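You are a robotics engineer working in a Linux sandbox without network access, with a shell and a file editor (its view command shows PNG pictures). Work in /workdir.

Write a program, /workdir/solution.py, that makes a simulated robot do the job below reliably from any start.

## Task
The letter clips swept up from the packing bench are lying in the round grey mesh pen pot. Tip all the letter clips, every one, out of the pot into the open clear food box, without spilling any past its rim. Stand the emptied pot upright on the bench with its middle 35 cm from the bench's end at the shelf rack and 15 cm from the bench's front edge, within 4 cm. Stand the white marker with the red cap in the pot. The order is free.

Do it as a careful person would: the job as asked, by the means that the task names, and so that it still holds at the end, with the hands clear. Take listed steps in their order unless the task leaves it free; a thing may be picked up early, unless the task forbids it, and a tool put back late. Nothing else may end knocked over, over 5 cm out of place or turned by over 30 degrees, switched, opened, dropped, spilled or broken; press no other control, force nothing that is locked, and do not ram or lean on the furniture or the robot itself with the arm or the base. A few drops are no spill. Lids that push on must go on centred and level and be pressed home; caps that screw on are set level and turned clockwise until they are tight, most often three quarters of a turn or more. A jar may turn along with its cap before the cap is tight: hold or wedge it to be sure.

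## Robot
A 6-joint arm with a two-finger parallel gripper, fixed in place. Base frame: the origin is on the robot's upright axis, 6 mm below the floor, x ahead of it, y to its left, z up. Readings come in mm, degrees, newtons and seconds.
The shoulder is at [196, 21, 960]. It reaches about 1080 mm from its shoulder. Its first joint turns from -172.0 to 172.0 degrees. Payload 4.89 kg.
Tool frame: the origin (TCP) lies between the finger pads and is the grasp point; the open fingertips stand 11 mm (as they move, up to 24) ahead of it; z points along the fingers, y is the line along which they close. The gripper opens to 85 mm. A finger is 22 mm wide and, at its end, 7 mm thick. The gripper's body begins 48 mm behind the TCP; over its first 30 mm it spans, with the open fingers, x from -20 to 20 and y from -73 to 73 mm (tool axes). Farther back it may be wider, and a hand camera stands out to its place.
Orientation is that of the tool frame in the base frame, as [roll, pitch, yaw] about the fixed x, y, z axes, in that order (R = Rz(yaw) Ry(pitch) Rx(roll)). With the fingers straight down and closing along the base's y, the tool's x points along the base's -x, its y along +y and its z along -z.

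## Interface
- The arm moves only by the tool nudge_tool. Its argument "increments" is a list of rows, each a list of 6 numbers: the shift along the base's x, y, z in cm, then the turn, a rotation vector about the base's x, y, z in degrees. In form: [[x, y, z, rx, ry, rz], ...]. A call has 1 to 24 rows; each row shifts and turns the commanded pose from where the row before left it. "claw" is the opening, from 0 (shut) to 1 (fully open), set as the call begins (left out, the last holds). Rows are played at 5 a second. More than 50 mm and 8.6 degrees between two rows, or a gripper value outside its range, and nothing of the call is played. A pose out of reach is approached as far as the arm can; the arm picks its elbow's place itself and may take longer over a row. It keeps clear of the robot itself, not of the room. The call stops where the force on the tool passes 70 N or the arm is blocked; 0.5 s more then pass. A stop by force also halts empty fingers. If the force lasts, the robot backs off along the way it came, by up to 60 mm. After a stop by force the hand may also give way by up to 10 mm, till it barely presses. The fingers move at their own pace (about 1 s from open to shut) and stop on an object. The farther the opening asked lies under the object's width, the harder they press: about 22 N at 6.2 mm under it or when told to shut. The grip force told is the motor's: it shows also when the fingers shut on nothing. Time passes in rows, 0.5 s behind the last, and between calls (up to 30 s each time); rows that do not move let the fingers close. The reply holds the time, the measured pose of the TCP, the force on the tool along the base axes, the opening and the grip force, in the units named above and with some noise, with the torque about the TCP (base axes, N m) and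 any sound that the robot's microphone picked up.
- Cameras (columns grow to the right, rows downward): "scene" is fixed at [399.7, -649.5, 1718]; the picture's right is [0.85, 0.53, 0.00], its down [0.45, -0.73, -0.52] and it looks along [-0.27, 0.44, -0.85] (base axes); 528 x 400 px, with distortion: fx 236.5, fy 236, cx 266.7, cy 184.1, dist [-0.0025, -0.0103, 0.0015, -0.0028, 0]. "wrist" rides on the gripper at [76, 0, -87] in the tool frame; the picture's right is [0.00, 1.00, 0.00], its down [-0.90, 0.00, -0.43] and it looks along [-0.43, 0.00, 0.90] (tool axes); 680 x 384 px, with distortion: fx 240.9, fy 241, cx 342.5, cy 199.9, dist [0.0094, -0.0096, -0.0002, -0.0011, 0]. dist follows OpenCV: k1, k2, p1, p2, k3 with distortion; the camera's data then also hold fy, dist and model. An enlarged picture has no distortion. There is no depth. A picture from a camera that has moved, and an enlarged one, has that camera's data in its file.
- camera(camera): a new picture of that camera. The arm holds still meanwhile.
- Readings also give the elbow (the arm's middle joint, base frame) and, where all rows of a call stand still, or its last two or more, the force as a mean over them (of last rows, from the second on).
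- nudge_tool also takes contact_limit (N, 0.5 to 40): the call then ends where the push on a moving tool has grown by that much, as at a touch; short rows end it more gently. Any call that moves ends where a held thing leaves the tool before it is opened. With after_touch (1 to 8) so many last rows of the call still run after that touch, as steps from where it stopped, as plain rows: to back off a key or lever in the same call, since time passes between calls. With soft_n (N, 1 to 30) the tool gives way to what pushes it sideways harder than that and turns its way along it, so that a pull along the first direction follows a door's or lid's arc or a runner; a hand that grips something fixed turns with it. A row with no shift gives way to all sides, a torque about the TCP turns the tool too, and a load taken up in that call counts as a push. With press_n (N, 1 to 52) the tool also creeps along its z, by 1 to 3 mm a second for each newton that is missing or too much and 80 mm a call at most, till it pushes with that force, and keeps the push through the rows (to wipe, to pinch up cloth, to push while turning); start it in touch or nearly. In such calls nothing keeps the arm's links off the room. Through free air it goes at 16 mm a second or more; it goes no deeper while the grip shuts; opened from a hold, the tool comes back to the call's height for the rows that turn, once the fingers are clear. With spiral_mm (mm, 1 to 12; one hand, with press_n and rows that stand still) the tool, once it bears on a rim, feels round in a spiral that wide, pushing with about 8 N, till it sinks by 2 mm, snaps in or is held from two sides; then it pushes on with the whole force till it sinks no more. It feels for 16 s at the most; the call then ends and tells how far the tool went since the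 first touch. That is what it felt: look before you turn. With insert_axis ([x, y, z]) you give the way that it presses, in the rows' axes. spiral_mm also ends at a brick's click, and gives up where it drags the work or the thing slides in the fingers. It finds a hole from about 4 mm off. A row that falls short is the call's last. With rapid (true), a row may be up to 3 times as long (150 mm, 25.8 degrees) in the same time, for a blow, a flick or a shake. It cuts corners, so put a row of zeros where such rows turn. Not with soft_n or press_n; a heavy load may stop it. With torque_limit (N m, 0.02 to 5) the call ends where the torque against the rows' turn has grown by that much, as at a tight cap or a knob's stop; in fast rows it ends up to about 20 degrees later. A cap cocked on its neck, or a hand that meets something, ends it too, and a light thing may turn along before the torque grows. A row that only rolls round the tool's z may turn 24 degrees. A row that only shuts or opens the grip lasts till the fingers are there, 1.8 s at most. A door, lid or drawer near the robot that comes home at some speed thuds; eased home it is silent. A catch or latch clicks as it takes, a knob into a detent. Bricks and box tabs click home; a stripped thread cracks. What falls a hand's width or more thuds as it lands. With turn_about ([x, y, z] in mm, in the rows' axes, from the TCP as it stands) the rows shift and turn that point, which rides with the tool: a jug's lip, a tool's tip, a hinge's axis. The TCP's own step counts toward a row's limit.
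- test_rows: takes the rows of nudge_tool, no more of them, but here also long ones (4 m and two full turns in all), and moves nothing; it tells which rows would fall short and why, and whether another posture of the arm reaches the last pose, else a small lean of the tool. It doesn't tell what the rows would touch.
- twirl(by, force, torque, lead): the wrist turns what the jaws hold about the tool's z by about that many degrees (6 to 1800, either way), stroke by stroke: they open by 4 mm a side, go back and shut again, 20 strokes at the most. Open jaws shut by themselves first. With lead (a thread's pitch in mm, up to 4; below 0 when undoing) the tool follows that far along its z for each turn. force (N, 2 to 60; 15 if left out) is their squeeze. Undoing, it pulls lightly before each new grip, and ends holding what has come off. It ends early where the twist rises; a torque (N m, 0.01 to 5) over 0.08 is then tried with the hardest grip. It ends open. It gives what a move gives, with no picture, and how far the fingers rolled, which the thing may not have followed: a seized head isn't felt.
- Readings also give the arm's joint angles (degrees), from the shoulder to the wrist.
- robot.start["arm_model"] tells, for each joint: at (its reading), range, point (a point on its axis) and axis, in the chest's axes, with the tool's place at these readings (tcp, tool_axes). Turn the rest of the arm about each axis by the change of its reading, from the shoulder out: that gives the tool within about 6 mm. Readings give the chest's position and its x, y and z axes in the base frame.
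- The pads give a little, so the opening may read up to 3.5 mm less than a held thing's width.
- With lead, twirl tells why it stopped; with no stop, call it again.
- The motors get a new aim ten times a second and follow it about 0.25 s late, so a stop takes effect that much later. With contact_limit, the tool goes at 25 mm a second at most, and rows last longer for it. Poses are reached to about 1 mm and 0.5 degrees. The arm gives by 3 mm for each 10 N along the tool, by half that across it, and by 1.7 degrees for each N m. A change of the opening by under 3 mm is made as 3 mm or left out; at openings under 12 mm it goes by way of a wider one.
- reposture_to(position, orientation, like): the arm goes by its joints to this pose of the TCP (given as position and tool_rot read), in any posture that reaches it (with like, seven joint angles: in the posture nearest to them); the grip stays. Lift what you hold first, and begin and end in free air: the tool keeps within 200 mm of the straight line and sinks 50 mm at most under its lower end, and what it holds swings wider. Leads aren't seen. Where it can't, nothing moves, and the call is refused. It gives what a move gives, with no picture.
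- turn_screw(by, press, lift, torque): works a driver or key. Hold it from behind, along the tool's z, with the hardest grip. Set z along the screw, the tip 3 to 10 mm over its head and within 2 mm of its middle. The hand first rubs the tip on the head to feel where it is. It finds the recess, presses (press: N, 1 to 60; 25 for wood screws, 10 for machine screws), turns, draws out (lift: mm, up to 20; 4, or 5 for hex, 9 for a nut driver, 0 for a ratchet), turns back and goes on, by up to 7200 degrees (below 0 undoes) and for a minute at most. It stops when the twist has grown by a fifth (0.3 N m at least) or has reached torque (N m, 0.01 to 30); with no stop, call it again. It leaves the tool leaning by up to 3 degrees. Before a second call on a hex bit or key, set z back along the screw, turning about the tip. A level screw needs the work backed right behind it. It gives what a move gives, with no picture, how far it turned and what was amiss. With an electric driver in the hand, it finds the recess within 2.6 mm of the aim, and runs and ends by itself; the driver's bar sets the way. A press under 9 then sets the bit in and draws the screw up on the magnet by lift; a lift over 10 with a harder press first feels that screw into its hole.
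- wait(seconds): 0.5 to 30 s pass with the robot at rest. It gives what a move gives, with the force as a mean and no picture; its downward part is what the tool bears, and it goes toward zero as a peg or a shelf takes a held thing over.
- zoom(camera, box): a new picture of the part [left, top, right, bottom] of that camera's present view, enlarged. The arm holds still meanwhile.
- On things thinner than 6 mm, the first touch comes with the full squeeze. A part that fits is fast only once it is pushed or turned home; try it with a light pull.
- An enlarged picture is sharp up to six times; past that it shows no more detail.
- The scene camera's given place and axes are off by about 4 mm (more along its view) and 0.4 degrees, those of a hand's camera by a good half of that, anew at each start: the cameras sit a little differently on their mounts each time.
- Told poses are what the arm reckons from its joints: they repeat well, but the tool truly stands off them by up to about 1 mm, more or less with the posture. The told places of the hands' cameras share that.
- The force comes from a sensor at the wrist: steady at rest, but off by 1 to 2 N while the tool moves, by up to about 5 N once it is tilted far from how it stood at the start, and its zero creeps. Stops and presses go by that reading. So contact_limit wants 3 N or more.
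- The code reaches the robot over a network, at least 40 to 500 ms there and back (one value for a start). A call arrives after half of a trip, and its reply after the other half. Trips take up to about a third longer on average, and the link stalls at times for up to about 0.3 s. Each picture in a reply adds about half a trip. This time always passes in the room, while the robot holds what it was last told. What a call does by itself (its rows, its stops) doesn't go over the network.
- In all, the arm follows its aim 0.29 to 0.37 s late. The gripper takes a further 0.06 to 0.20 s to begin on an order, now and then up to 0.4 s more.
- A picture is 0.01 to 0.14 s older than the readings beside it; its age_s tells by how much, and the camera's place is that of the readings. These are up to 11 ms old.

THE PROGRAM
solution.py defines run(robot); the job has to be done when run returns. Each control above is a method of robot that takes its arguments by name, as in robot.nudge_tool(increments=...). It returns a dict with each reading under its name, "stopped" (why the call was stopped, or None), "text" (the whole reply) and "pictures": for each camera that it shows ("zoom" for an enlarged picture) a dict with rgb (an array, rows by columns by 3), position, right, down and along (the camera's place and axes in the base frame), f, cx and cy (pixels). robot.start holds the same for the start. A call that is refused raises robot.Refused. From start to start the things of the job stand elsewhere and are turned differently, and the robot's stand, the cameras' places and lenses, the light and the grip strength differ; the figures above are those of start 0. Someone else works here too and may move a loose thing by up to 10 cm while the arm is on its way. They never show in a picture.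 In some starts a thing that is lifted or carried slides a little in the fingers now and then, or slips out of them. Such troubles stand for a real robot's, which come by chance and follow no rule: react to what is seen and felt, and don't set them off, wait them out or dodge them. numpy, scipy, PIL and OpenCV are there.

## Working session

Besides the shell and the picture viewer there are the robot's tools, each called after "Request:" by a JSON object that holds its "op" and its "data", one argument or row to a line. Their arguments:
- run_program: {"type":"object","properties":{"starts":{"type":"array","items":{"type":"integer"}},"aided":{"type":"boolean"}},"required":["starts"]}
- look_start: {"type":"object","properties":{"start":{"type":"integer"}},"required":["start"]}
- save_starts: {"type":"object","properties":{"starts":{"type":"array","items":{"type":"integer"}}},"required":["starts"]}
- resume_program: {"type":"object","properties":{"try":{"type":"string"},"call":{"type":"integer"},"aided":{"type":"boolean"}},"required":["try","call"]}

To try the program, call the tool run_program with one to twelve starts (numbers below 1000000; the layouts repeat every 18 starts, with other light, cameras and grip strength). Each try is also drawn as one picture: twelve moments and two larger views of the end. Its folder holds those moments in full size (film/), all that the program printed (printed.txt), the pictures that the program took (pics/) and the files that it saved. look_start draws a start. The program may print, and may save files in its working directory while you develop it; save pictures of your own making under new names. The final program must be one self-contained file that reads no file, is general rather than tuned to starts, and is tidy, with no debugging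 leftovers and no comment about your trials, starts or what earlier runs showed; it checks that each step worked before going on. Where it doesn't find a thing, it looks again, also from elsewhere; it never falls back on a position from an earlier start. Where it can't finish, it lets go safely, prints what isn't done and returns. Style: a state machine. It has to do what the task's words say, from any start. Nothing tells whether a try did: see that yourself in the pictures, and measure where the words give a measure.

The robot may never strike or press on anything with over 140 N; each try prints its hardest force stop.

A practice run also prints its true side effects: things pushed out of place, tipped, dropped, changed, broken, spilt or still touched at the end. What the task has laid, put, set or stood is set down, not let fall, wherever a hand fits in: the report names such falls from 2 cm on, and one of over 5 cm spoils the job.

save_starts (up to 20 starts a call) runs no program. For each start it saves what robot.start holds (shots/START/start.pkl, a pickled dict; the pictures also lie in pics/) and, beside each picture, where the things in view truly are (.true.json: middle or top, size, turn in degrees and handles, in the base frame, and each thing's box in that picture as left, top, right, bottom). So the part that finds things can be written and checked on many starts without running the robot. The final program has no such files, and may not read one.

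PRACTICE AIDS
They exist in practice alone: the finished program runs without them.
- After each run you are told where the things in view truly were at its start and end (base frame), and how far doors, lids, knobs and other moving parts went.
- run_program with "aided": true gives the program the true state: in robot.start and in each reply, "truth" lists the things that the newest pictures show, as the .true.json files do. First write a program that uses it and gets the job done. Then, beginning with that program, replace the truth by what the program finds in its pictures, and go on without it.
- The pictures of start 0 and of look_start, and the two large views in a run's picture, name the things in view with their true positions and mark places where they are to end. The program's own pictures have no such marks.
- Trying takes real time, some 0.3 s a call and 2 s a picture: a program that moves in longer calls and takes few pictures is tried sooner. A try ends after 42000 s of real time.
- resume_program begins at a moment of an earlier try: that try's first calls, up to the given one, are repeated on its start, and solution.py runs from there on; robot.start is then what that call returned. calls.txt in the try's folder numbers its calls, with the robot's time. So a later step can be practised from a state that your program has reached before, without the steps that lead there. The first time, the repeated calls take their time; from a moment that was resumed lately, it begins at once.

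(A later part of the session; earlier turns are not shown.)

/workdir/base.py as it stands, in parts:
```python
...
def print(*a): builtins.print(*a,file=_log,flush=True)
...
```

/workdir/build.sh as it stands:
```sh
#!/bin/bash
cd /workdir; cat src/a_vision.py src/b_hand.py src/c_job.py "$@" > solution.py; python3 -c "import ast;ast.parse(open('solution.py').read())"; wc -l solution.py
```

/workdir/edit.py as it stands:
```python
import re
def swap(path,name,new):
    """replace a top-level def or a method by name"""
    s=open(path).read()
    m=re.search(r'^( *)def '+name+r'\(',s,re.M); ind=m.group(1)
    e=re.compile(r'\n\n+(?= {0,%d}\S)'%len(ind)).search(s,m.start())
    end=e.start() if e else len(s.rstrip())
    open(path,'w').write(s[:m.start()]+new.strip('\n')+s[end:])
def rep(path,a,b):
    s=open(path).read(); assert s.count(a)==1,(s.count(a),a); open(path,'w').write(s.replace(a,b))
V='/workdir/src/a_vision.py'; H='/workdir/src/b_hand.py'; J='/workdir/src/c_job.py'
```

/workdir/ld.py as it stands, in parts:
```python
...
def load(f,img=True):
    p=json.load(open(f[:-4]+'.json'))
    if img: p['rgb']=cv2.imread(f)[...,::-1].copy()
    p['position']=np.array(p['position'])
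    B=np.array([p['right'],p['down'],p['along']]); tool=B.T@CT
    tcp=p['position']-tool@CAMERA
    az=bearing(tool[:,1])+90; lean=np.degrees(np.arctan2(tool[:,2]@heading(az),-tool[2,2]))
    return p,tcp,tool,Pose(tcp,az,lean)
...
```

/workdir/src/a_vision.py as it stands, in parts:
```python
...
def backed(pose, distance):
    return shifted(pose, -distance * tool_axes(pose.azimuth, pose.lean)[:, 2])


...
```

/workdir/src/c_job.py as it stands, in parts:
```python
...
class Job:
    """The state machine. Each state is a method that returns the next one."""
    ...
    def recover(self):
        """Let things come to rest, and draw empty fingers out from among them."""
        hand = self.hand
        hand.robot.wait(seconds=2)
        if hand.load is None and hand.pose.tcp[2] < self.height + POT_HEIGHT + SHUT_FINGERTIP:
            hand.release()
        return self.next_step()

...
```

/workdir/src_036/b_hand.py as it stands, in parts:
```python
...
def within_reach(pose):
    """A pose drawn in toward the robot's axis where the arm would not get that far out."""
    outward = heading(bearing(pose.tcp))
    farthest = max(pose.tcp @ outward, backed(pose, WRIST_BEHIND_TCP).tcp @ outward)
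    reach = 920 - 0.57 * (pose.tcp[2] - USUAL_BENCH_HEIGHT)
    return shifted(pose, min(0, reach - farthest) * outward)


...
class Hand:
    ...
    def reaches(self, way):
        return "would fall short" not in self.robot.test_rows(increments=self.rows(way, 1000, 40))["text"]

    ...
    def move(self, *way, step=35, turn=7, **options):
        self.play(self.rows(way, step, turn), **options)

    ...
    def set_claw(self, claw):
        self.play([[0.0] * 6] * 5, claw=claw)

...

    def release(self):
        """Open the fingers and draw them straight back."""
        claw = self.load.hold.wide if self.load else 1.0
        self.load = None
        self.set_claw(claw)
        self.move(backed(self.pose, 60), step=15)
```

View /workdir/runs/044_start92/film.png

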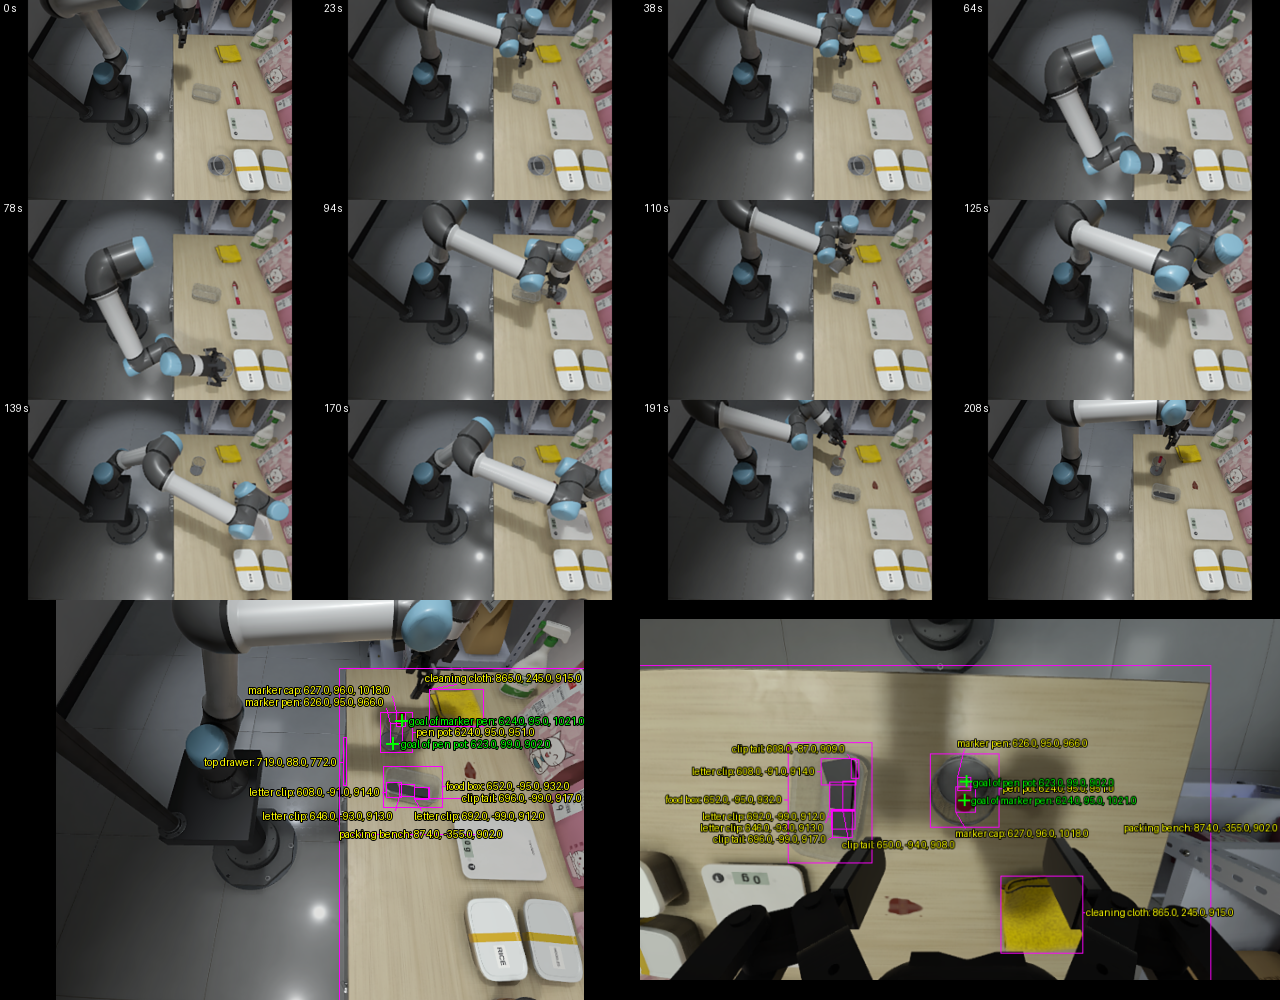

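Request:
{"op": "run_program", "data": {
  "starts": [99,100,102,103,104,105,106,107,108,109,110,119]
}}

```text
start 99: the program ran to its end; ended at 176 s after 69 calls; force stops 0; side effects: none; picture: runs/045_start99/film.png
truly, at the start (base frame, mm): pen pot middle [613.0, -249.0, 958.0], turned 12.0 degrees; food box middle [625.0, -81.0, 940.0], turned 140.0 degrees; letter clip middle [613.0, -247.0, 919.0], turned 12.0 degrees; letter clip middle [613.0, -247.0, 932.0], turned 12.0 degrees; letter clip middle [613.0, -247.0, 945.0], turned 12.0 degrees; packing bench top [900.0, -194.0, 909.0], turned -83.0 degrees; marker pen middle [836.0, 81.0, 918.0], turned 7.0 degrees
truly, at the end (base frame, mm): pen pot middle [586.0, 216.0, 958.0], turned 55.0 degrees; food box middle [624.0, -81.0, 940.0], turned 140.0 degrees; letter clip middle [610.0, -72.0, 921.0], turned -65.0 degrees; letter clip middle [632.0, -107.0, 920.0], turned 44.0 degrees; letter clip middle [590.0, -53.0, 931.0], turned -16.0 degrees; packing bench top [900.0, -194.0, 909.0], turned -83.0 degrees; marker pen middle [584.0, 216.0, 973.0], turned 79.0 degrees; marker cap middle [585.0, 217.0, 1025.0], turned 79.0 degrees; clip tail middle [596.0, -54.0, 930.0], turned to -0.0 degrees (shut 0.0, open 22.0); cleaning cloth middle [807.0, 399.0, 922.0], its own corners [[721.0, 456.0, 912.0], [719.0, 442.0, 918.0], [711.0, 442.0, 924.0], [729.0, 458.0, 930.0]], 28% lying open; top drawer middle [684.0, 223.0, 779.0], slid to 0.0 (shut 0.0, open 475.0); clip tail middle [629.0, -104.0, 915.0], turned to -0.0 degrees (shut 0.0, open 22.0)
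truly, parts that move: clip tail turns from 0 (shut) to 22 (open) degrees: -0 at the start, -0 to -0 on the way, -0 at the end; top drawer slides from 0 (shut) to 475 (open) mm: 0 at the start, 0 to 0 on the way, 0 at the end; second drawer slides from 0 (shut) to 475 (open) mm: 0 at the start, 0 to 0 on the way, 0 at the end; kitchen scale tare button slides from 0 (shut) to 2 (open) mm: -0 at the start, -0 to -0 on the way, -0 at the end; clip tail turns from 0 (shut) to 22 (open) degrees: -0 at the start, -0 to -0 on the way, -0 at the end; clip tail turns from 0 (shut) to 22 (open) degrees: -0 at the start, -0 to -0 on the way, -0 at the end; clip tail turns from 0 (shut) to 22 (open) degrees: -0 at the start, -0 to -0 on the way, -0 at the end
The job is done.

start 100: the program ran to its end; ended at 149 s after 69 calls; force stops 0; side effects: none; picture: runs/045_start100/film.png
truly, at the start (base frame, mm): pen pot middle [539.0, -391.0, 958.0], turned -145.0 degrees; food box middle [584.0, -209.0, 939.0], turned -39.0 degrees; letter clip middle [541.0, -392.0, 932.0], turned -145.0 degrees; letter clip middle [541.0, -392.0, 944.0], turned -145.0 degrees; packing bench top [917.0, -338.0, 909.0], turned -92.0 degrees; marker pen middle [896.0, -57.0, 918.0], turned -2.0 degrees; clip tail middle [538.0, -389.0, 950.0], turned to -0.0 degrees (shut 0.0, open 22.0)
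truly, at the end (base frame, mm): pen pot middle [671.0, 117.0, 958.0], turned -99.0 degrees; food box middle [582.0, -209.0, 939.0], turned -40.0 degrees; letter clip middle [585.0, -191.0, 944.0], turned 73.0 degrees; letter clip middle [553.0, -177.0, 919.0], turned -3.0 degrees; letter clip middle [590.0, -205.0, 920.0], turned 87.0 degrees; packing bench top [917.0, -338.0, 909.0], turned -92.0 degrees; marker pen middle [669.0, 118.0, 973.0], turned 68.0 degrees; marker cap middle [669.0, 120.0, 1025.0], turned 68.0 degrees; cleaning cloth middle [916.0, 262.0, 921.0], its own corners [[840.0, 332.0, 912.0], [836.0, 318.0, 918.0], [829.0, 320.0, 923.0], [849.0, 332.0, 930.0]], 28% lying open; clip tail middle [589.0, -186.0, 941.0], turned to -0.0 degrees (shut 0.0, open 22.0); top drawer middle [768.0, 107.0, 779.0], slid to 0.0 (shut 0.0, open 475.0); clip tail middle [553.0, -181.0, 924.0], turned to -0.0 degrees (shut 0.0, open 22.0); clip tail middle [586.0, -205.0, 915.0], turned to -0.0 degrees (shut 0.0, open 22.0)
truly, parts that move: clip tail turns from 0 (shut) to 22 (open) degrees: -0 at the start, -0 to -0 on the way, -0 at the end; top drawer slides from 0 (shut) to 475 (open) mm: 0 at the start, 0 to 0 on the way, 0 at the end; second drawer slides from 0 (shut) to 475 (open) mm: 0 at the start, 0 to 0 on the way, 0 at the end; kitchen scale tare button slides from 0 (shut) to 2 (open) mm: -0 at the start, -0 to -0 on the way, -0 at the end; clip tail turns from 0 (shut) to 22 (open) degrees: -0 at the start, -0 to -0 on the way, -0 at the end; clip tail turns from 0 (shut) to 22 (open) degrees: -0 at the start, -0 to -0 on the way, -0 at the end; clip tail turns from 0 (shut) to 22 (open) degrees: -0 at the start, -0 to -0 on the way, -0 at the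 end; clip tail turns from 0 (shut) to 22 (open) degrees: -0 at the start, -0 to -0 on the way, -0 at the end
The job is done.

start 102: the program ran to its end; ended at 168 s after 70 calls; force stops 0; side effects: none; picture: runs/045_start102/film.png
truly, at the start (base frame, mm): pen pot middle [663.0, -373.0, 951.0], turned 89.0 degrees; food box middle [578.0, 19.0, 932.0], turned -177.0 degrees; letter clip middle [661.0, -373.0, 912.0], turned 89.0 degrees; letter clip middle [661.0, -373.0, 924.0], turned 89.0 degrees; letter clip middle [661.0, -373.0, 937.0], turned 89.0 degrees; packing bench top [900.0, -323.0, 902.0], turned -93.0 degrees; marker pen middle [886.0, -41.0, 911.0], turned -3.0 degrees
truly, at the end (base frame, mm): pen pot middle [665.0, 142.0, 951.0], turned 131.0 degrees; food box middle [578.0, 19.0, 932.0], turned -177.0 degrees; letter clip middle [609.0, 26.0, 913.0], turned -145.0 degrees; letter clip middle [536.0, 7.0, 919.0], turned 75.0 degrees; letter clip middle [559.0, 32.0, 913.0], turned -99.0 degrees; packing bench top [900.0, -323.0, 902.0], turned -93.0 degrees; marker pen middle [663.0, 144.0, 965.0], turned 68.0 degrees; marker cap middle [663.0, 145.0, 1017.0], turned 68.0 degrees; clip tail middle [540.0, 3.0, 923.0], turned to -0.0 degrees (shut 0.0, open 22.0); cleaning cloth middle [913.0, 277.0, 914.0], its own corners [[838.0, 348.0, 905.0], [834.0, 334.0, 911.0], [827.0, 336.0, 916.0], [847.0, 348.0, 923.0]], 28% lying open; top drawer middle [761.0, 125.0, 772.0], slid to 0.0 (shut 0.0, open 475.0)
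truly, parts that move: clip tail turns from 0 (shut) to 22 (open) degrees: -0 at the start, -0 to -0 on the way, -0 at the end; top drawer slides from 0 (shut) to 475 (open) mm: 0 at the start, 0 to 0 on the way, 0 at the end; second drawer slides from 0 (shut) to 475 (open) mm: 0 at the start, 0 to 0 on the way, 0 at the end; kitchen scale tare button slides from 0 (shut) to 2 (open) mm: -0 at the start, -0 to -0 on the way, -0 at the end; clip tail turns from 0 (shut) to 22 (open) degrees: -0 at the start, -0 to -0 on the way, -0 at the end; clip tail turns from 0 (shut) to 22 (open) degrees: -0 at the start, -0 to -0 on the way, -0 at the end; clip tail turns from 0 (shut) to 22 (open) degrees: -0 at the start, -0 to -0 on the way, -0 at the end
The job is done.

start 103: the program ran to its end; ended at 169 s after 81 calls; force stops 0; side effects: none; picture: runs/045_start103/film.png
truly, at the start (base frame, mm): pen pot middle [679.0, -461.0, 960.0], turned 36.0 degrees; food box middle [653.0, -67.0, 942.0], turned 166.0 degrees; letter clip middle [678.0, -459.0, 921.0], turned 36.0 degrees; letter clip middle [678.0, -459.0, 934.0], turned 36.0 degrees; letter clip middle [678.0, -459.0, 947.0], turned 36.0 degrees; packing bench top [921.0, -285.0, 911.0], turned -87.0 degrees; marker pen middle [875.0, -7.0, 920.0], turned 3.0 degrees
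truly, at the end (base frame, mm): pen pot middle [633.0, 151.0, 960.0], turned 87.0 degrees; food box middle [653.0, -66.0, 942.0], turned 166.0 degrees; letter clip middle [676.0, -81.0, 922.0], turned -124.0 degrees; letter clip middle [639.0, -52.0, 929.0], turned -6.0 degrees; letter clip middle [608.0, -60.0, 932.0], turned -32.0 degrees; packing bench top [921.0, -285.0, 911.0], turned -87.0 degrees; marker pen middle [631.0, 153.0, 975.0], turned 71.0 degrees; marker cap middle [631.0, 154.0, 1027.0], turned 71.0 degrees; clip tail middle [642.0, -57.0, 933.0], turned to -0.0 degrees (shut 0.0, open 22.0); clip tail middle [608.0, -57.0, 926.0], turned to -0.0 degrees (shut 0.0, open 22.0); clip tail middle [679.0, -83.0, 917.0], turned to -0.0 degrees (shut 0.0, open 22.0); cleaning cloth middle [865.0, 312.0, 924.0], its own corners [[783.0, 375.0, 914.0], [781.0, 361.0, 920.0], [773.0, 362.0, 926.0], [792.0, 376.0, 932.0]], 28% lying open; top drawer middle [732.0, 145.0, 781.0], slid to 0.0 (shut 0.0, open 475.0)
truly, parts that move: clip tail turns from 0 (shut) to 22 (open) degrees: -0 at the start, -0 to -0 on the way, -0 at the end; top drawer slides from 0 (shut) to 475 (open) mm: 0 at the start, 0 to 0 on the way, 0 at the end; second drawer slides from 0 (shut) to 475 (open) mm: 0 at the start, 0 to 0 on the way, 0 at the end; kitchen scale tare button slides from 0 (shut) to 2 (open) mm: -0 at the start, -0 to -0 on the way, -0 at the end; clip tail turns from 0 (shut) to 22 (open) degrees: -0 at the start, -0 to -0 on the way, -0 at the end; clip tail turns from 0 (shut) to 22 (open) degrees: -0 at the start, -0 to -0 on the way, -0 at the end; clip tail turns from 0 (shut) to 22 (open) degrees: -0 at the start, -0 to -0 on the way, -0 at the end
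Setback in take_marker: the marker slipped out of the fingers
The job is done.

start 104: the program ran to its end; ended at 194 s after 94 calls; force stops 0; side effects: none; picture: runs/045_start104/film.png
truly, at the start (base frame, mm): pen pot middle [680.0, -187.0, 963.0], turned 149.0 degrees; food box middle [598.0, -20.0, 944.0], turned -178.0 degrees; packing bench top [945.0, -275.0, 914.0], turned -89.0 degrees; marker pen middle [911.0, 5.0, 923.0], turned 1.0 degrees
truly, at the end (base frame, mm): pen pot middle [676.0, 165.0, 963.0], turned -179.0 degrees; food box middle [598.0, -20.0, 944.0], turned -178.0 degrees; letter clip middle [638.0, -12.0, 925.0], turned -98.0 degrees; letter clip middle [585.0, -32.0, 925.0], turned -67.0 degrees; letter clip middle [553.0, -7.0, 940.0], turned -96.0 degrees; packing bench top [945.0, -275.0, 914.0], turned -89.0 degrees; marker pen middle [908.0, 3.0, 923.0], turned 1.0 degrees; marker cap middle [910.0, -49.0, 923.0], turned 1.0 degrees; kitchen scale tare button middle [859.0, -242.0, 933.0], slid to -0.0 (shut 0.0, open 2.0); kitchen scale middle [944.0, -185.0, 923.0], turned -89.0 degrees; clip tail middle [589.0, -30.0, 919.0], turned to -0.0 degrees (shut 0.0, open 22.0); clip tail middle [556.0, -7.0, 946.0], turned to -0.0 degrees (shut 0.0, open 22.0); taped box of rice middle [872.0, -407.0, 939.0], turned -86.0 degrees; order slip middle [1154.0, -74.0, 1049.0], its own corners [[1126.0, -52.0, 940.0], [1118.0, -108.0, 939.0], [1195.0, -95.0, 1154.0], [1196.0, -37.0, 1154.0]], 40% lying open; top drawer middle [775.0, 162.0, 784.0], slid to 0.0 (shut 0.0, open 475.0); taped box of noodles middle [1002.0, -404.0, 939.0], turned -93.0 degrees
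truly, parts that move: clip tail turns from 0 (shut) to 22 (open) degrees: -0 at the start, -0 to -0 on the way, -0 at the end; top drawer slides from 0 (shut) to 475 (open) mm: 0 at the start, 0 to 0 on the way, 0 at the end; second drawer slides from 0 (shut) to 475 (open) mm: 0 at the start, 0 to 0 on the way, 0 at the end; kitchen scale tare button slides from 0 (shut) to 2 (open) mm: -0 at the start, -0 to -0 on the way, -0 at the end; clip tail turns from 0 (shut) to 22 (open) degrees: -0 at the start, -0 to -0 on the way, -0 at the end; clip tail turns from 0 (shut) to 22 (open) degrees: -0 at the start, -0 to -0 on the way, -0 at the end; clip tail turns from 0 (shut) to 22 (open) degrees: -0 at the start, -0 to -0 on the way, -0 at the end
Setback in take_marker: the marker slipped out of the fingers
Setback in recover: a pose was out of reach
Setback in recover: a pose was out of reach
Setback in recover: a pose was out of reach
Setback in recover: a pose was out of reach
Setback in recover: a pose was out of reach
Setback in recover: a pose was out of reach
Setback in recover: a pose was out of reach
Setback in recover: a pose was out of reach
Setback in recover: a pose was out of reach
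Setback in recover: a pose was out of reach
Setback in recover: a pose was out of reach
Setback in recover: a pose was out of reach
Giving up: too many attempts at recover
Not done: standing the marker in the pot

start 105: the program ran to its end; ended at 281 s after 133 calls; force stops 0; side effects: none; picture: runs/045_start105/film.png
truly, at the start (base frame, mm): pen pot middle [656.0, -497.0, 965.0], turned 83.0 degrees; food box middle [566.0, -111.0, 946.0], turned -152.0 degrees; letter clip middle [654.0, -497.0, 926.0], turned 83.0 degrees; letter clip middle [654.0, -497.0, 938.0], turned 83.0 degrees; letter clip middle [654.0, -497.0, 951.0], turned 83.0 degrees; packing bench top [872.0, -366.0, 916.0], turned -90.0 degrees; marker pen middle [844.0, -85.0, 925.0], turned 0.0 degrees
truly, at the end (base frame, mm): pen pot middle [612.0, 83.0, 965.0], turned 48.0 degrees; food box middle [566.0, -111.0, 946.0], turned -152.0 degrees; letter clip middle [587.0, -108.0, 927.0], turned -66.0 degrees; letter clip middle [526.0, -133.0, 926.0], turned -68.0 degrees; packing bench top [872.0, -366.0, 916.0], turned -90.0 degrees; marker pen middle [611.0, 84.0, 979.0], turned 69.0 degrees; marker cap middle [611.0, 85.0, 1031.0], turned 69.0 degrees; clip tail middle [538.0, -105.0, 942.0], turned to -0.0 degrees (shut 0.0, open 22.0); clip tail middle [590.0, -107.0, 922.0], turned to -0.0 degrees (shut 0.0, open 22.0); clip tail middle [522.0, -135.0, 931.0], turned to -0.0 degrees (shut 0.0, open 22.0); cleaning cloth middle [856.0, 234.0, 928.0], its own corners [[778.0, 302.0, 919.0], [774.0, 288.0, 925.0], [767.0, 289.0, 930.0], [786.0, 302.0, 937.0]], 28% lying open; top drawer middle [711.0, 75.0, 786.0], slid to 0.0 (shut 0.0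, open 475.0)
truly, parts that move: clip tail turns from 0 (shut) to 22 (open) degrees: -0 at the start, -0 to -0 on the way, -0 at the end; top drawer slides from 0 (shut) to 475 (open) mm: 0 at the start, 0 to 0 on the way, 0 at the end; second drawer slides from 0 (shut) to 475 (open) mm: 0 at the start, 0 to 0 on the way, 0 at the end; kitchen scale tare button slides from 0 (shut) to 2 (open) mm: -0 at the start, -0 to -0 on the way, -0 at the end; clip tail turns from 0 (shut) to 22 (open) degrees: -0 at the start, -0 to -0 on the way, -0 at the end; clip tail turns from 0 (shut) to 22 (open) degrees: -0 at the start, -0 to -0 on the way, -0 at the end; clip tail turns from 0 (shut) to 22 (open) degrees: -0 at the start, -0 to -0 on the way, -0 at the end
Setback in take_marker: the marker slipped out of the fingers
Setback in take_marker: the marker slipped out of the fingers
Setback in stand_marker: the marker slipped out of the fingers
The job is done.

start 106: the program ran to its end; ended at 170 s after 80 calls; force stops 0; side effects: none; picture: runs/045_start106/film.png
truly, at the start (base frame, mm): pen pot middle [612.0, -334.0, 965.0], turned 4.0 degrees; food box middle [692.0, -25.0, 946.0], turned 64.0 degrees; letter clip middle [612.0, -332.0, 925.0], turned 4.0 degrees; letter clip middle [612.0, -332.0, 938.0], turned 4.0 degrees; letter clip middle [612.0, -332.0, 951.0], turned 4.0 degrees; packing bench top [841.0, -339.0, 916.0], turned -95.0 degrees; marker pen middle [834.0, -57.0, 925.0], turned -5.0 degrees
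truly, at the end (base frame, mm): pen pot middle [619.0, 132.0, 965.0], turned -38.0 degrees; food box middle [693.0, -27.0, 946.0], turned 64.0 degrees; letter clip middle [687.0, -27.0, 939.0], turned -142.0 degrees; letter clip middle [690.0, -37.0, 927.0], turned 35.0 degrees; letter clip middle [667.0, -65.0, 925.0], turned -140.0 degrees; packing bench top [841.0, -339.0, 916.0], turned -95.0 degrees; marker pen middle [616.0, 131.0, 979.0], turned 73.0 degrees; marker cap middle [616.0, 133.0, 1031.0], turned 73.0 degrees; clip tail middle [665.0, -62.0, 931.0], turned to -0.0 degrees (shut 0.0, open 22.0); cleaning cloth middle [869.0, 260.0, 928.0], its own corners [[796.0, 333.0, 919.0], [792.0, 320.0, 924.0], [785.0, 322.0, 930.0], [805.0, 333.0, 936.0]], 28% lying open; top drawer middle [714.0, 112.0, 786.0], slid to 0.0 (shut 0.0, open 475.0)
truly, parts that move: clip tail turns from 0 (shut) to 22 (open) degrees: -0 at the start, -0 to -0 on the way, -0 at the end; kitchen scale tare button slides from 0 (shut) to 2 (open) mm: -0 at the start, -0 to -0 on the way, -0 at the end; top drawer slides from 0 (shut) to 475 (open) mm: 0 at the start, 0 to 0 on the way, 0 at the end; second drawer slides from 0 (shut) to 475 (open) mm: 0 at the start, 0 to 0 on the way, 0 at the end; clip tail turns from 0 (shut) to 22 (open) degrees: -0 at the start, -0 to -0 on the way, -0 at the end; clip tail turns from 0 (shut) to 22 (open) degrees: -0 at the start, -0 to -0 on the way, -0 at the end; clip tail turns from 0 (shut) to 22 (open) degrees: -0 at the start, -0 to -0 on the way, -0 at the end; clip tail turns from 0 (shut) to 22 (open) degrees: -0 at the start, -0 to -0 on the way, -0 at the end
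Setback in take_pot: the pot slipped out of the fingers
The job is done.

start 107: the program ran to its end; ended at 194 s after 86 calls; force stops 0; side effects: none; picture: runs/045_start107/film.png
truly, at the start (base frame, mm): pen pot middle [565.0, -412.0, 955.0], turned 0.0 degrees; food box middle [526.0, -163.0, 936.0], turned 179.0 degrees; letter clip middle [565.0, -410.0, 916.0], turned 0.0 degrees; letter clip middle [565.0, -410.0, 929.0], turned 0.0 degrees; letter clip middle [565.0, -410.0, 941.0], turned 0.0 degrees; packing bench top [846.0, -447.0, 906.0], turned -96.0 degrees; marker pen middle [847.0, -165.0, 915.0], turned -6.0 degrees
truly, at the end (base frame, mm): pen pot middle [632.0, 29.0, 955.0], turned -40.0 degrees; food box middle [526.0, -176.0, 936.0], turned 172.0 degrees; letter clip middle [530.0, -171.0, 930.0], turned -4.0 degrees; letter clip middle [485.0, -162.0, 925.0], turned 107.0 degrees; letter clip middle [524.0, -166.0, 917.0], turned 66.0 degrees; packing bench top [846.0, -447.0, 906.0], turned -96.0 degrees; marker pen middle [631.0, 31.0, 969.0], turned 58.0 degrees; marker cap middle [632.0, 32.0, 1021.0], turned 58.0 degrees; clip tail middle [482.0, -164.0, 919.0], turned to -0.0 degrees (shut 0.0, open 22.0); cleaning cloth middle [892.0, 151.0, 918.0], its own corners [[821.0, 227.0, 909.0], [816.0, 213.0, 915.0], [809.0, 216.0, 920.0], [830.0, 227.0, 927.0]], 28% lying open; top drawer middle [732.0, 8.0, 776.0], slid to 0.0 (shut 0.0, open 475.0)
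truly, parts that move: clip tail turns from 0 (shut) to 22 (open) degrees: -0 at the start, -0 to -0 on the way, -0 at the end; top drawer slides from 0 (shut) to 475 (open) mm: 0 at the start, 0 to 0 on the way, 0 at the end; second drawer slides from 0 (shut) to 475 (open) mm: 0 at the start, 0 to 0 on the way, 0 at the end; kitchen scale tare button slides from 0 (shut) to 2 (open) mm: -0 at the start, -0 to -0 on the way, -0 at the end; clip tail turns from 0 (shut) to 22 (open) degrees: -0 at the start, -0 to -0 on the way, -0 at the end; clip tail turns from 0 (shut) to 22 (open) degrees: -0 at the start, -0 to -0 on the way, -0 at the end; clip tail turns from 0 (shut) to 22 (open) degrees: -0 at the start, -0 to -0 on the way, -0 at the end; clip tail turns from 0 (shut) to 22 (open) degrees: -0 at the start, -0 to -0 on the way, -0 at the end
Setback in place_pot: the pot slipped out of the fingers
The job is done.

start 108: the program ran to its end; ended at 154 s after 70 calls; force stops 0; side effects: none; picture: runs/045_start108/film.png
truly, at the start (base frame, mm): pen pot middle [529.0, -483.0, 959.0], turned 94.0 degrees; food box middle [630.0, -1.0, 941.0], turned -27.0 degrees; letter clip middle [527.0, -483.0, 920.0], turned 94.0 degrees; letter clip middle [527.0, -483.0, 933.0], turned 94.0 degrees; letter clip middle [527.0, -483.0, 946.0], turned 94.0 degrees; packing bench top [845.0, -325.0, 910.0], turned -93.0 degrees; marker pen middle [828.0, -43.0, 919.0], turned -3.0 degrees
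truly, at the end (base frame, mm): pen pot middle [608.0, 133.0, 959.0], turned 149.0 degrees; food box middle [629.0, -1.0, 941.0], turned -27.0 degrees; letter clip middle [635.0, -4.0, 936.0], turned -108.0 degrees; letter clip middle [599.0, -6.0, 929.0], turned -115.0 degrees; letter clip middle [590.0, 21.0, 920.0], turned -109.0 degrees; packing bench top [845.0, -325.0, 910.0], turned -93.0 degrees; marker pen middle [608.0, 131.0, 974.0], turned 73.0 degrees; marker cap middle [608.0, 132.0, 1026.0], turned 73.0 degrees; clip tail middle [586.0, 22.0, 925.0], turned to -0.0 degrees (shut 0.0, open 22.0); clip tail middle [640.0, -6.0, 940.0], turned to -0.0 degrees (shut 0.0, open 22.0); clip tail middle [594.0, -8.0, 933.0], turned to -0.0 degrees (shut 0.0, open 22.0); cleaning cloth middle [852.0, 275.0, 923.0], its own corners [[777.0, 346.0, 913.0], [773.0, 332.0, 919.0], [765.0, 334.0, 925.0], [786.0, 346.0, 931.0]], 28% lying open; top drawer middle [702.0, 122.0, 780.0], slid to 0.0 (shut 0.0, open 475.0)
truly, parts that move: clip tail turns from 0 (shut) to 22 (open) degrees: -0 at the start, -0 to -0 on the way, -0 at the end; top drawer slides from 0 (shut) to 475 (open) mm: 0 at the start, 0 to 0 on the way, 0 at the end; second drawer slides from 0 (shut) to 475 (open) mm: 0 at the start, 0 to 0 on the way, 0 at the end; kitchen scale tare button slides from 0 (shut) to 2 (open) mm: -0 at the start, -0 to -0 on the way, -0 at the end; clip tail turns from 0 (shut) to 22 (open) degrees: -0 at the start, -0 to -0 on the way, -0 at the end; clip tail turns from 0 (shut) to 22 (open) degrees: -0 at the start, -0 to -0 on the way, -0 at the end; clip tail turns from 0 (shut) to 22 (open) degrees: -0 at the start, -0 to -0 on the way, -0 at the end
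The job is done.

start 109: the program ran to its end; ended at 158 s after 69 calls; force stops 0; side effects: none; picture: runs/045_start109/film.png
truly, at the start (base frame, mm): pen pot middle [694.0, -364.0, 954.0], turned 90.0 degrees; food box middle [699.0, -177.0, 935.0], turned -64.0 degrees; letter clip middle [692.0, -364.0, 914.0], turned 90.0 degrees; letter clip middle [692.0, -364.0, 927.0], turned 90.0 degrees; letter clip middle [693.0, -364.0, 940.0], turned 90.0 degrees; packing bench top [906.0, -334.0, 905.0], turned -91.0 degrees; marker pen middle [884.0, -52.0, 914.0], turned -1.0 degrees; clip tail middle [697.0, -364.0, 945.0], turned to -0.0 degrees (shut 0.0, open 22.0)
truly, at the end (base frame, mm): pen pot middle [657.0, 114.0, 954.0], turned 128.0 degrees; food box middle [700.0, -176.0, 935.0], turned -65.0 degrees; letter clip middle [692.0, -183.0, 925.0], turned -130.0 degrees; letter clip middle [705.0, -148.0, 924.0], turned -156.0 degrees; letter clip middle [683.0, -137.0, 914.0], turned 176.0 degrees; packing bench top [906.0, -334.0, 905.0], turned -91.0 degrees; marker pen middle [656.0, 115.0, 968.0], turned 70.0 degrees; marker cap middle [656.0, 116.0, 1020.0], turned 70.0 degrees; clip tail middle [684.0, -133.0, 920.0], turned to -0.0 degrees (shut 0.0, open 22.0); clip tail middle [706.0, -144.0, 930.0], turned to -0.0 degrees (shut 0.0, open 22.0); cleaning cloth middle [902.0, 266.0, 917.0], its own corners [[825.0, 336.0, 908.0], [821.0, 322.0, 913.0], [814.0, 323.0, 919.0], [834.0, 336.0, 925.0]], 28% lying open; clip tail middle [698.0, -182.0, 922.0], turned to -0.0 degrees (shut 0.0, open 22.0); top drawer middle [754.0, 110.0, 775.0], slid to 0.0 (shut 0.0, open 475.0)
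truly, parts that move: clip tail turns from 0 (shut) to 22 (open) degrees: -0 at the start, -0 to -0 on the way, -0 at the end; top drawer slides from 0 (shut) to 475 (open) mm: 0 at the start, 0 to 0 on the way, 0 at the end; second drawer slides from 0 (shut) to 475 (open) mm: 0 at the start, 0 to 0 on the way, 0 at the end; kitchen scale tare button slides from 0 (shut) to 2 (open) mm: -0 at the start, -0 to -0 on the way, -0 at the end; clip tail turns from 0 (shut) to 22 (open) degrees: -0 at the start, -0 to -0 on the way, -0 at the end; clip tail turns from 0 (shut) to 22 (open) degrees: -0 at the start, -0 to -0 on the way, -0 at the end; clip tail turns from 0 (shut) to 22 (open) degrees: -0 at the start, -0 to -0 on the way, -0 at the end
The job is done.

start 110: the program ran to its end; ended at 148 s after 69 calls; force stops 0; side effects: none; picture: runs/045_start110/film.png
truly, at the start (base frame, mm): pen pot middle [666.0, -471.0, 965.0], turned 95.0 degrees; food box middle [654.0, -95.0, 947.0], turned -14.0 degrees; letter clip middle [664.0, -472.0, 926.0], turned 95.0 degrees; letter clip middle [664.0, -472.0, 939.0], turned 95.0 degrees; letter clip middle [664.0, -472.0, 952.0], turned 95.0 degrees; packing bench top [874.0, -355.0, 916.0], turned -91.0 degrees; marker pen middle [849.0, -74.0, 925.0], turned -1.0 degrees
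truly, at the end (base frame, mm): pen pot middle [623.0, 99.0, 965.0], turned 140.0 degrees; food box middle [654.0, -95.0, 947.0], turned -14.0 degrees; letter clip middle [664.0, -80.0, 933.0], turned -104.0 degrees; letter clip middle [660.0, -110.0, 928.0], turned -105.0 degrees; letter clip middle [613.0, -82.0, 926.0], turned -79.0 degrees; packing bench top [874.0, -355.0, 916.0], turned -91.0 degrees; marker pen middle [623.0, 100.0, 980.0], turned 66.0 degrees; marker cap middle [623.0, 101.0, 1032.0], turned 66.0 degrees; clip tail middle [661.0, -76.0, 937.0], turned to -0.0 degrees (shut 0.0, open 22.0); clip tail middle [609.0, -83.0, 932.0], turned to -0.0 degrees (shut 0.0, open 22.0); clip tail middle [664.0, -111.0, 922.0], turned to -0.0 degrees (shut 0.0, open 22.0); cleaning cloth middle [865.0, 245.0, 929.0], its own corners [[788.0, 314.0, 919.0], [784.0, 299.0, 925.0], [777.0, 301.0, 931.0], [797.0, 314.0, 937.0]], 28% lying open; top drawer middle [719.0, 88.0, 786.0], slid to 0.0 (shut 0.0, open 475.0)
truly, parts that move: clip tail turns from 0 (shut) to 22 (open) degrees: -0 at the start, -0 to -0 on the way, -0 at the end; top drawer slides from 0 (shut) to 475 (open) mm: 0 at the start, 0 to 0 on the way, 0 at the end; second drawer slides from 0 (shut) to 475 (open) mm: 0 at the start, 0 to 0 on the way, 0 at the end; kitchen scale tare button slides from 0 (shut) to 2 (open) mm: -0 at the start, -0 to -0 on the way, -0 at the end; clip tail turns from 0 (shut) to 22 (open) degrees: -0 at the start, -0 to -0 on the way, -0 at the end; clip tail turns from 0 (shut) to 22 (open) degrees: -0 at the start, -0 to -0 on the way, -0 at the end; clip tail turns from 0 (shut) to 22 (open) degrees: -0 at the start, -0 to -0 on the way, -0 at the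 end
The job is done.

start 119: the program ran to its end; ended at 162 s after 71 calls; force stops 0; side effects: none; picture: runs/045_start119/film.png
truly, at the start (base frame, mm): pen pot middle [538.0, -358.0, 952.0], turned -163.0 degrees; food box middle [743.0, -3.0, 933.0], turned -75.0 degrees; packing bench top [874.0, -295.0, 903.0], turned -91.0 degrees; marker pen middle [847.0, -14.0, 912.0], turned -1.0 degrees
truly, at the end (base frame, mm): pen pot middle [620.0, 164.0, 952.0], turned 175.0 degrees; food box middle [743.0, -3.0, 933.0], turned -75.0 degrees; letter clip middle [751.0, 3.0, 925.0], turned -137.0 degrees; letter clip middle [730.0, 16.0, 914.0], turned -63.0 degrees; letter clip middle [743.0, -34.0, 914.0], turned -127.0 degrees; packing bench top [874.0, -295.0, 903.0], turned -91.0 degrees; marker pen middle [619.0, 164.0, 966.0], turned 74.0 degrees; marker cap middle [619.0, 166.0, 1018.0], turned 74.0 degrees; clip tail middle [734.0, 18.0, 908.0], turned to -0.0 degrees (shut 0.0, open 22.0); cleaning cloth middle [860.0, 305.0, 915.0], its own corners [[782.0, 373.0, 906.0], [778.0, 359.0, 911.0], [771.0, 361.0, 917.0], [790.0, 374.0, 923.0]], 28% lying open; top drawer middle [715.0, 147.0, 773.0], slid to 0.0 (shut 0.0, open 475.0)
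truly, parts that move: clip tail turns from 0 (shut) to 22 (open) degrees: -0 at the start, -0 to -0 on the way, -0 at the end; clip tail turns from 0 (shut) to 22 (open) degrees: -0 at the start, -0 to -0 on the way, -0 at the end; clip tail turns from 0 (shut) to 22 (open) degrees: -0 at the start, -0 to -0 on the way, -0 at the end; clip tail turns from 0 (shut) to 22 (open) degrees: -0 at the start, -0 to -0 on the way, -0 at the end; top drawer slides from 0 (shut) to 475 (open) mm: 0 at the start, 0 to 0 on the way, 0 at the end; second drawer slides from 0 (shut) to 475 (open) mm: 0 at the start, 0 to 0 on the way, 0 at the end; kitchen scale tare button slides from 0 (shut) to 2 (open) mm: -0 at the start, -0 to -0 on the way, -0 at the end; clip tail turns from 0 (shut) to 22 (open) degrees: -0 at the start, -0 to -0 on the way, -0 at the end
The job is done.
```

```bash
cd /workdir && sed -n 50,62p runs/045_start104/calls.txt | tr '\n' ';'; cat > e.py <<'EOF'
from edit import *
swap(H,'release','''
    def release(self):
        """Open the fingers and draw them back: straight back, if the arm reaches that far."""
        claw = self.load.hold.wide if self.load else 1.0
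        self.load = None
        self.set_claw(claw)
        clear = backed(self.pose, 60)
        self.move(clear if self.reaches([clear]) else within_reach(clear), step=15)
''')
EOF
python3 e.py; tail -9 src/b_hand.py; cat > src/dev_rec.py <<'EOF'

def run(robot):
    job = Job(robot); print('from', job.hand.pose); job.recover(); print('recovered to', job.hand.pose); job.run()
EOF
./build.sh src/dev_tail.py src/dev_rec.py; grep -n wait runs/045_start104/calls.txt | head -1
```

```text
50 113.3 s test_rows;51 115.1 s nudge_tool;52 118.6 s nudge_tool;53 118.6 s camera;54 122.3 s nudge_tool;55 123.2 s nudge_tool;56 125.6 s nudge_tool;57 127.0 s nudge_tool;58 129.6 s wait;59 132.5 s nudge_tool;60 134.2 s nudge_tool;61 136.8 s wait;62 138.6 s nudge_tool;        self.load, self.taken_at = load, self.pose

    def release(self):
        """Open the fingers and draw them back: straight back, if the arm reaches that far."""
        claw = self.load.hold.wide if self.load else 1.0
        self.load = None
        self.set_claw(claw)
        clear = backed(self.pose, 60)
        self.move(clear if self.reaches([clear]) else within_reach(clear), step=15)
1115 solution.py
58:58 129.6 s wait
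```

Request:
{"op": "resume_program", "data": {
  "try": "045_start104",
  "call": 57
}}

```text
start 104: the program ran to its end; ended at 300 s after 82 calls; force stops 0; side effects: none; picture: runs/046_start104/film.png
truly, at the start (base frame, mm): pen pot middle [680.0, -187.0, 963.0], turned 149.0 degrees; food box middle [598.0, -20.0, 944.0], turned -178.0 degrees; packing bench top [945.0, -275.0, 914.0], turned -89.0 degrees; marker pen middle [911.0, 5.0, 923.0], turned 1.0 degrees
truly, at the end (base frame, mm): pen pot middle [676.0, 164.0, 963.0], turned -177.0 degrees; food box middle [598.0, -20.0, 944.0], turned -178.0 degrees; letter clip middle [638.0, -12.0, 925.0], turned -98.0 degrees; letter clip middle [585.0, -32.0, 925.0], turned -67.0 degrees; letter clip middle [553.0, -7.0, 940.0], turned -96.0 degrees; packing bench top [945.0, -275.0, 914.0], turned -89.0 degrees; marker pen middle [673.0, 165.0, 977.0], turned 76.0 degrees; marker cap middle [674.0, 167.0, 1029.0], turned 76.0 degrees; clip tail middle [556.0, -7.0, 946.0], turned to -0.0 degrees (shut 0.0, open 22.0); clip tail middle [589.0, -30.0, 919.0], turned to -0.0 degrees (shut 0.0, open 22.0); cleaning cloth middle [916.0, 324.0, 926.0], its own corners [[836.0, 390.0, 917.0], [833.0, 376.0, 922.0], [825.0, 377.0, 928.0], [845.0, 391.0, 934.0]], 28% lying open; top drawer middle [775.0, 162.0, 784.0], slid to 0.0 (shut 0.0, open 475.0)
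truly, parts that move: clip tail turns from 0 (shut) to 22 (open) degrees: -0 at the start, -0 to -0 on the way, -0 at the end; top drawer slides from 0 (shut) to 475 (open) mm: 0 at the start, 0 to 0 on the way, 0 at the end; second drawer slides from 0 (shut) to 475 (open) mm: 0 at the start, 0 to 0 on the way, 0 at the end; kitchen scale tare button slides from 0 (shut) to 2 (open) mm: -0 at the start, -0 to -0 on the way, -0 at the end; clip tail turns from 0 (shut) to 22 (open) degrees: -0 at the start, -0 to -0 on the way, -0 at the end; clip tail turns from 0 (shut) to 22 (open) degrees: -0 at the start, -0 to -0 on the way, -0 at the end; clip tail turns from 0 (shut) to 22 (open) degrees: -0 at the start, -0 to -0 on the way, -0 at the end
from Pose(tcp=array([909.9, -50.8, 960.5]), azimuth=np.float64(91.12921508804698), lean=np.float64(34.70061605546754))
recovered to Pose(tcp=array([ 840.9,  -78.1, 1009.9]), azimuth=np.float64(91.17228569005664), lean=np.float64(34.70109521552862))
The job is done.
goal [675.9 165.9 913.8]
```

```bash
cd /workdir && ./build.sh && grep -n -i "start\|trial\|debug\|open(\|pickle" solution.py; awk 'length>110' solution.py; md5sum solution.py
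```

```text
1058 solution.py
497:        self.note(robot.start)
82a6d0775b17b566be33205f70f43fff  solution.py
```

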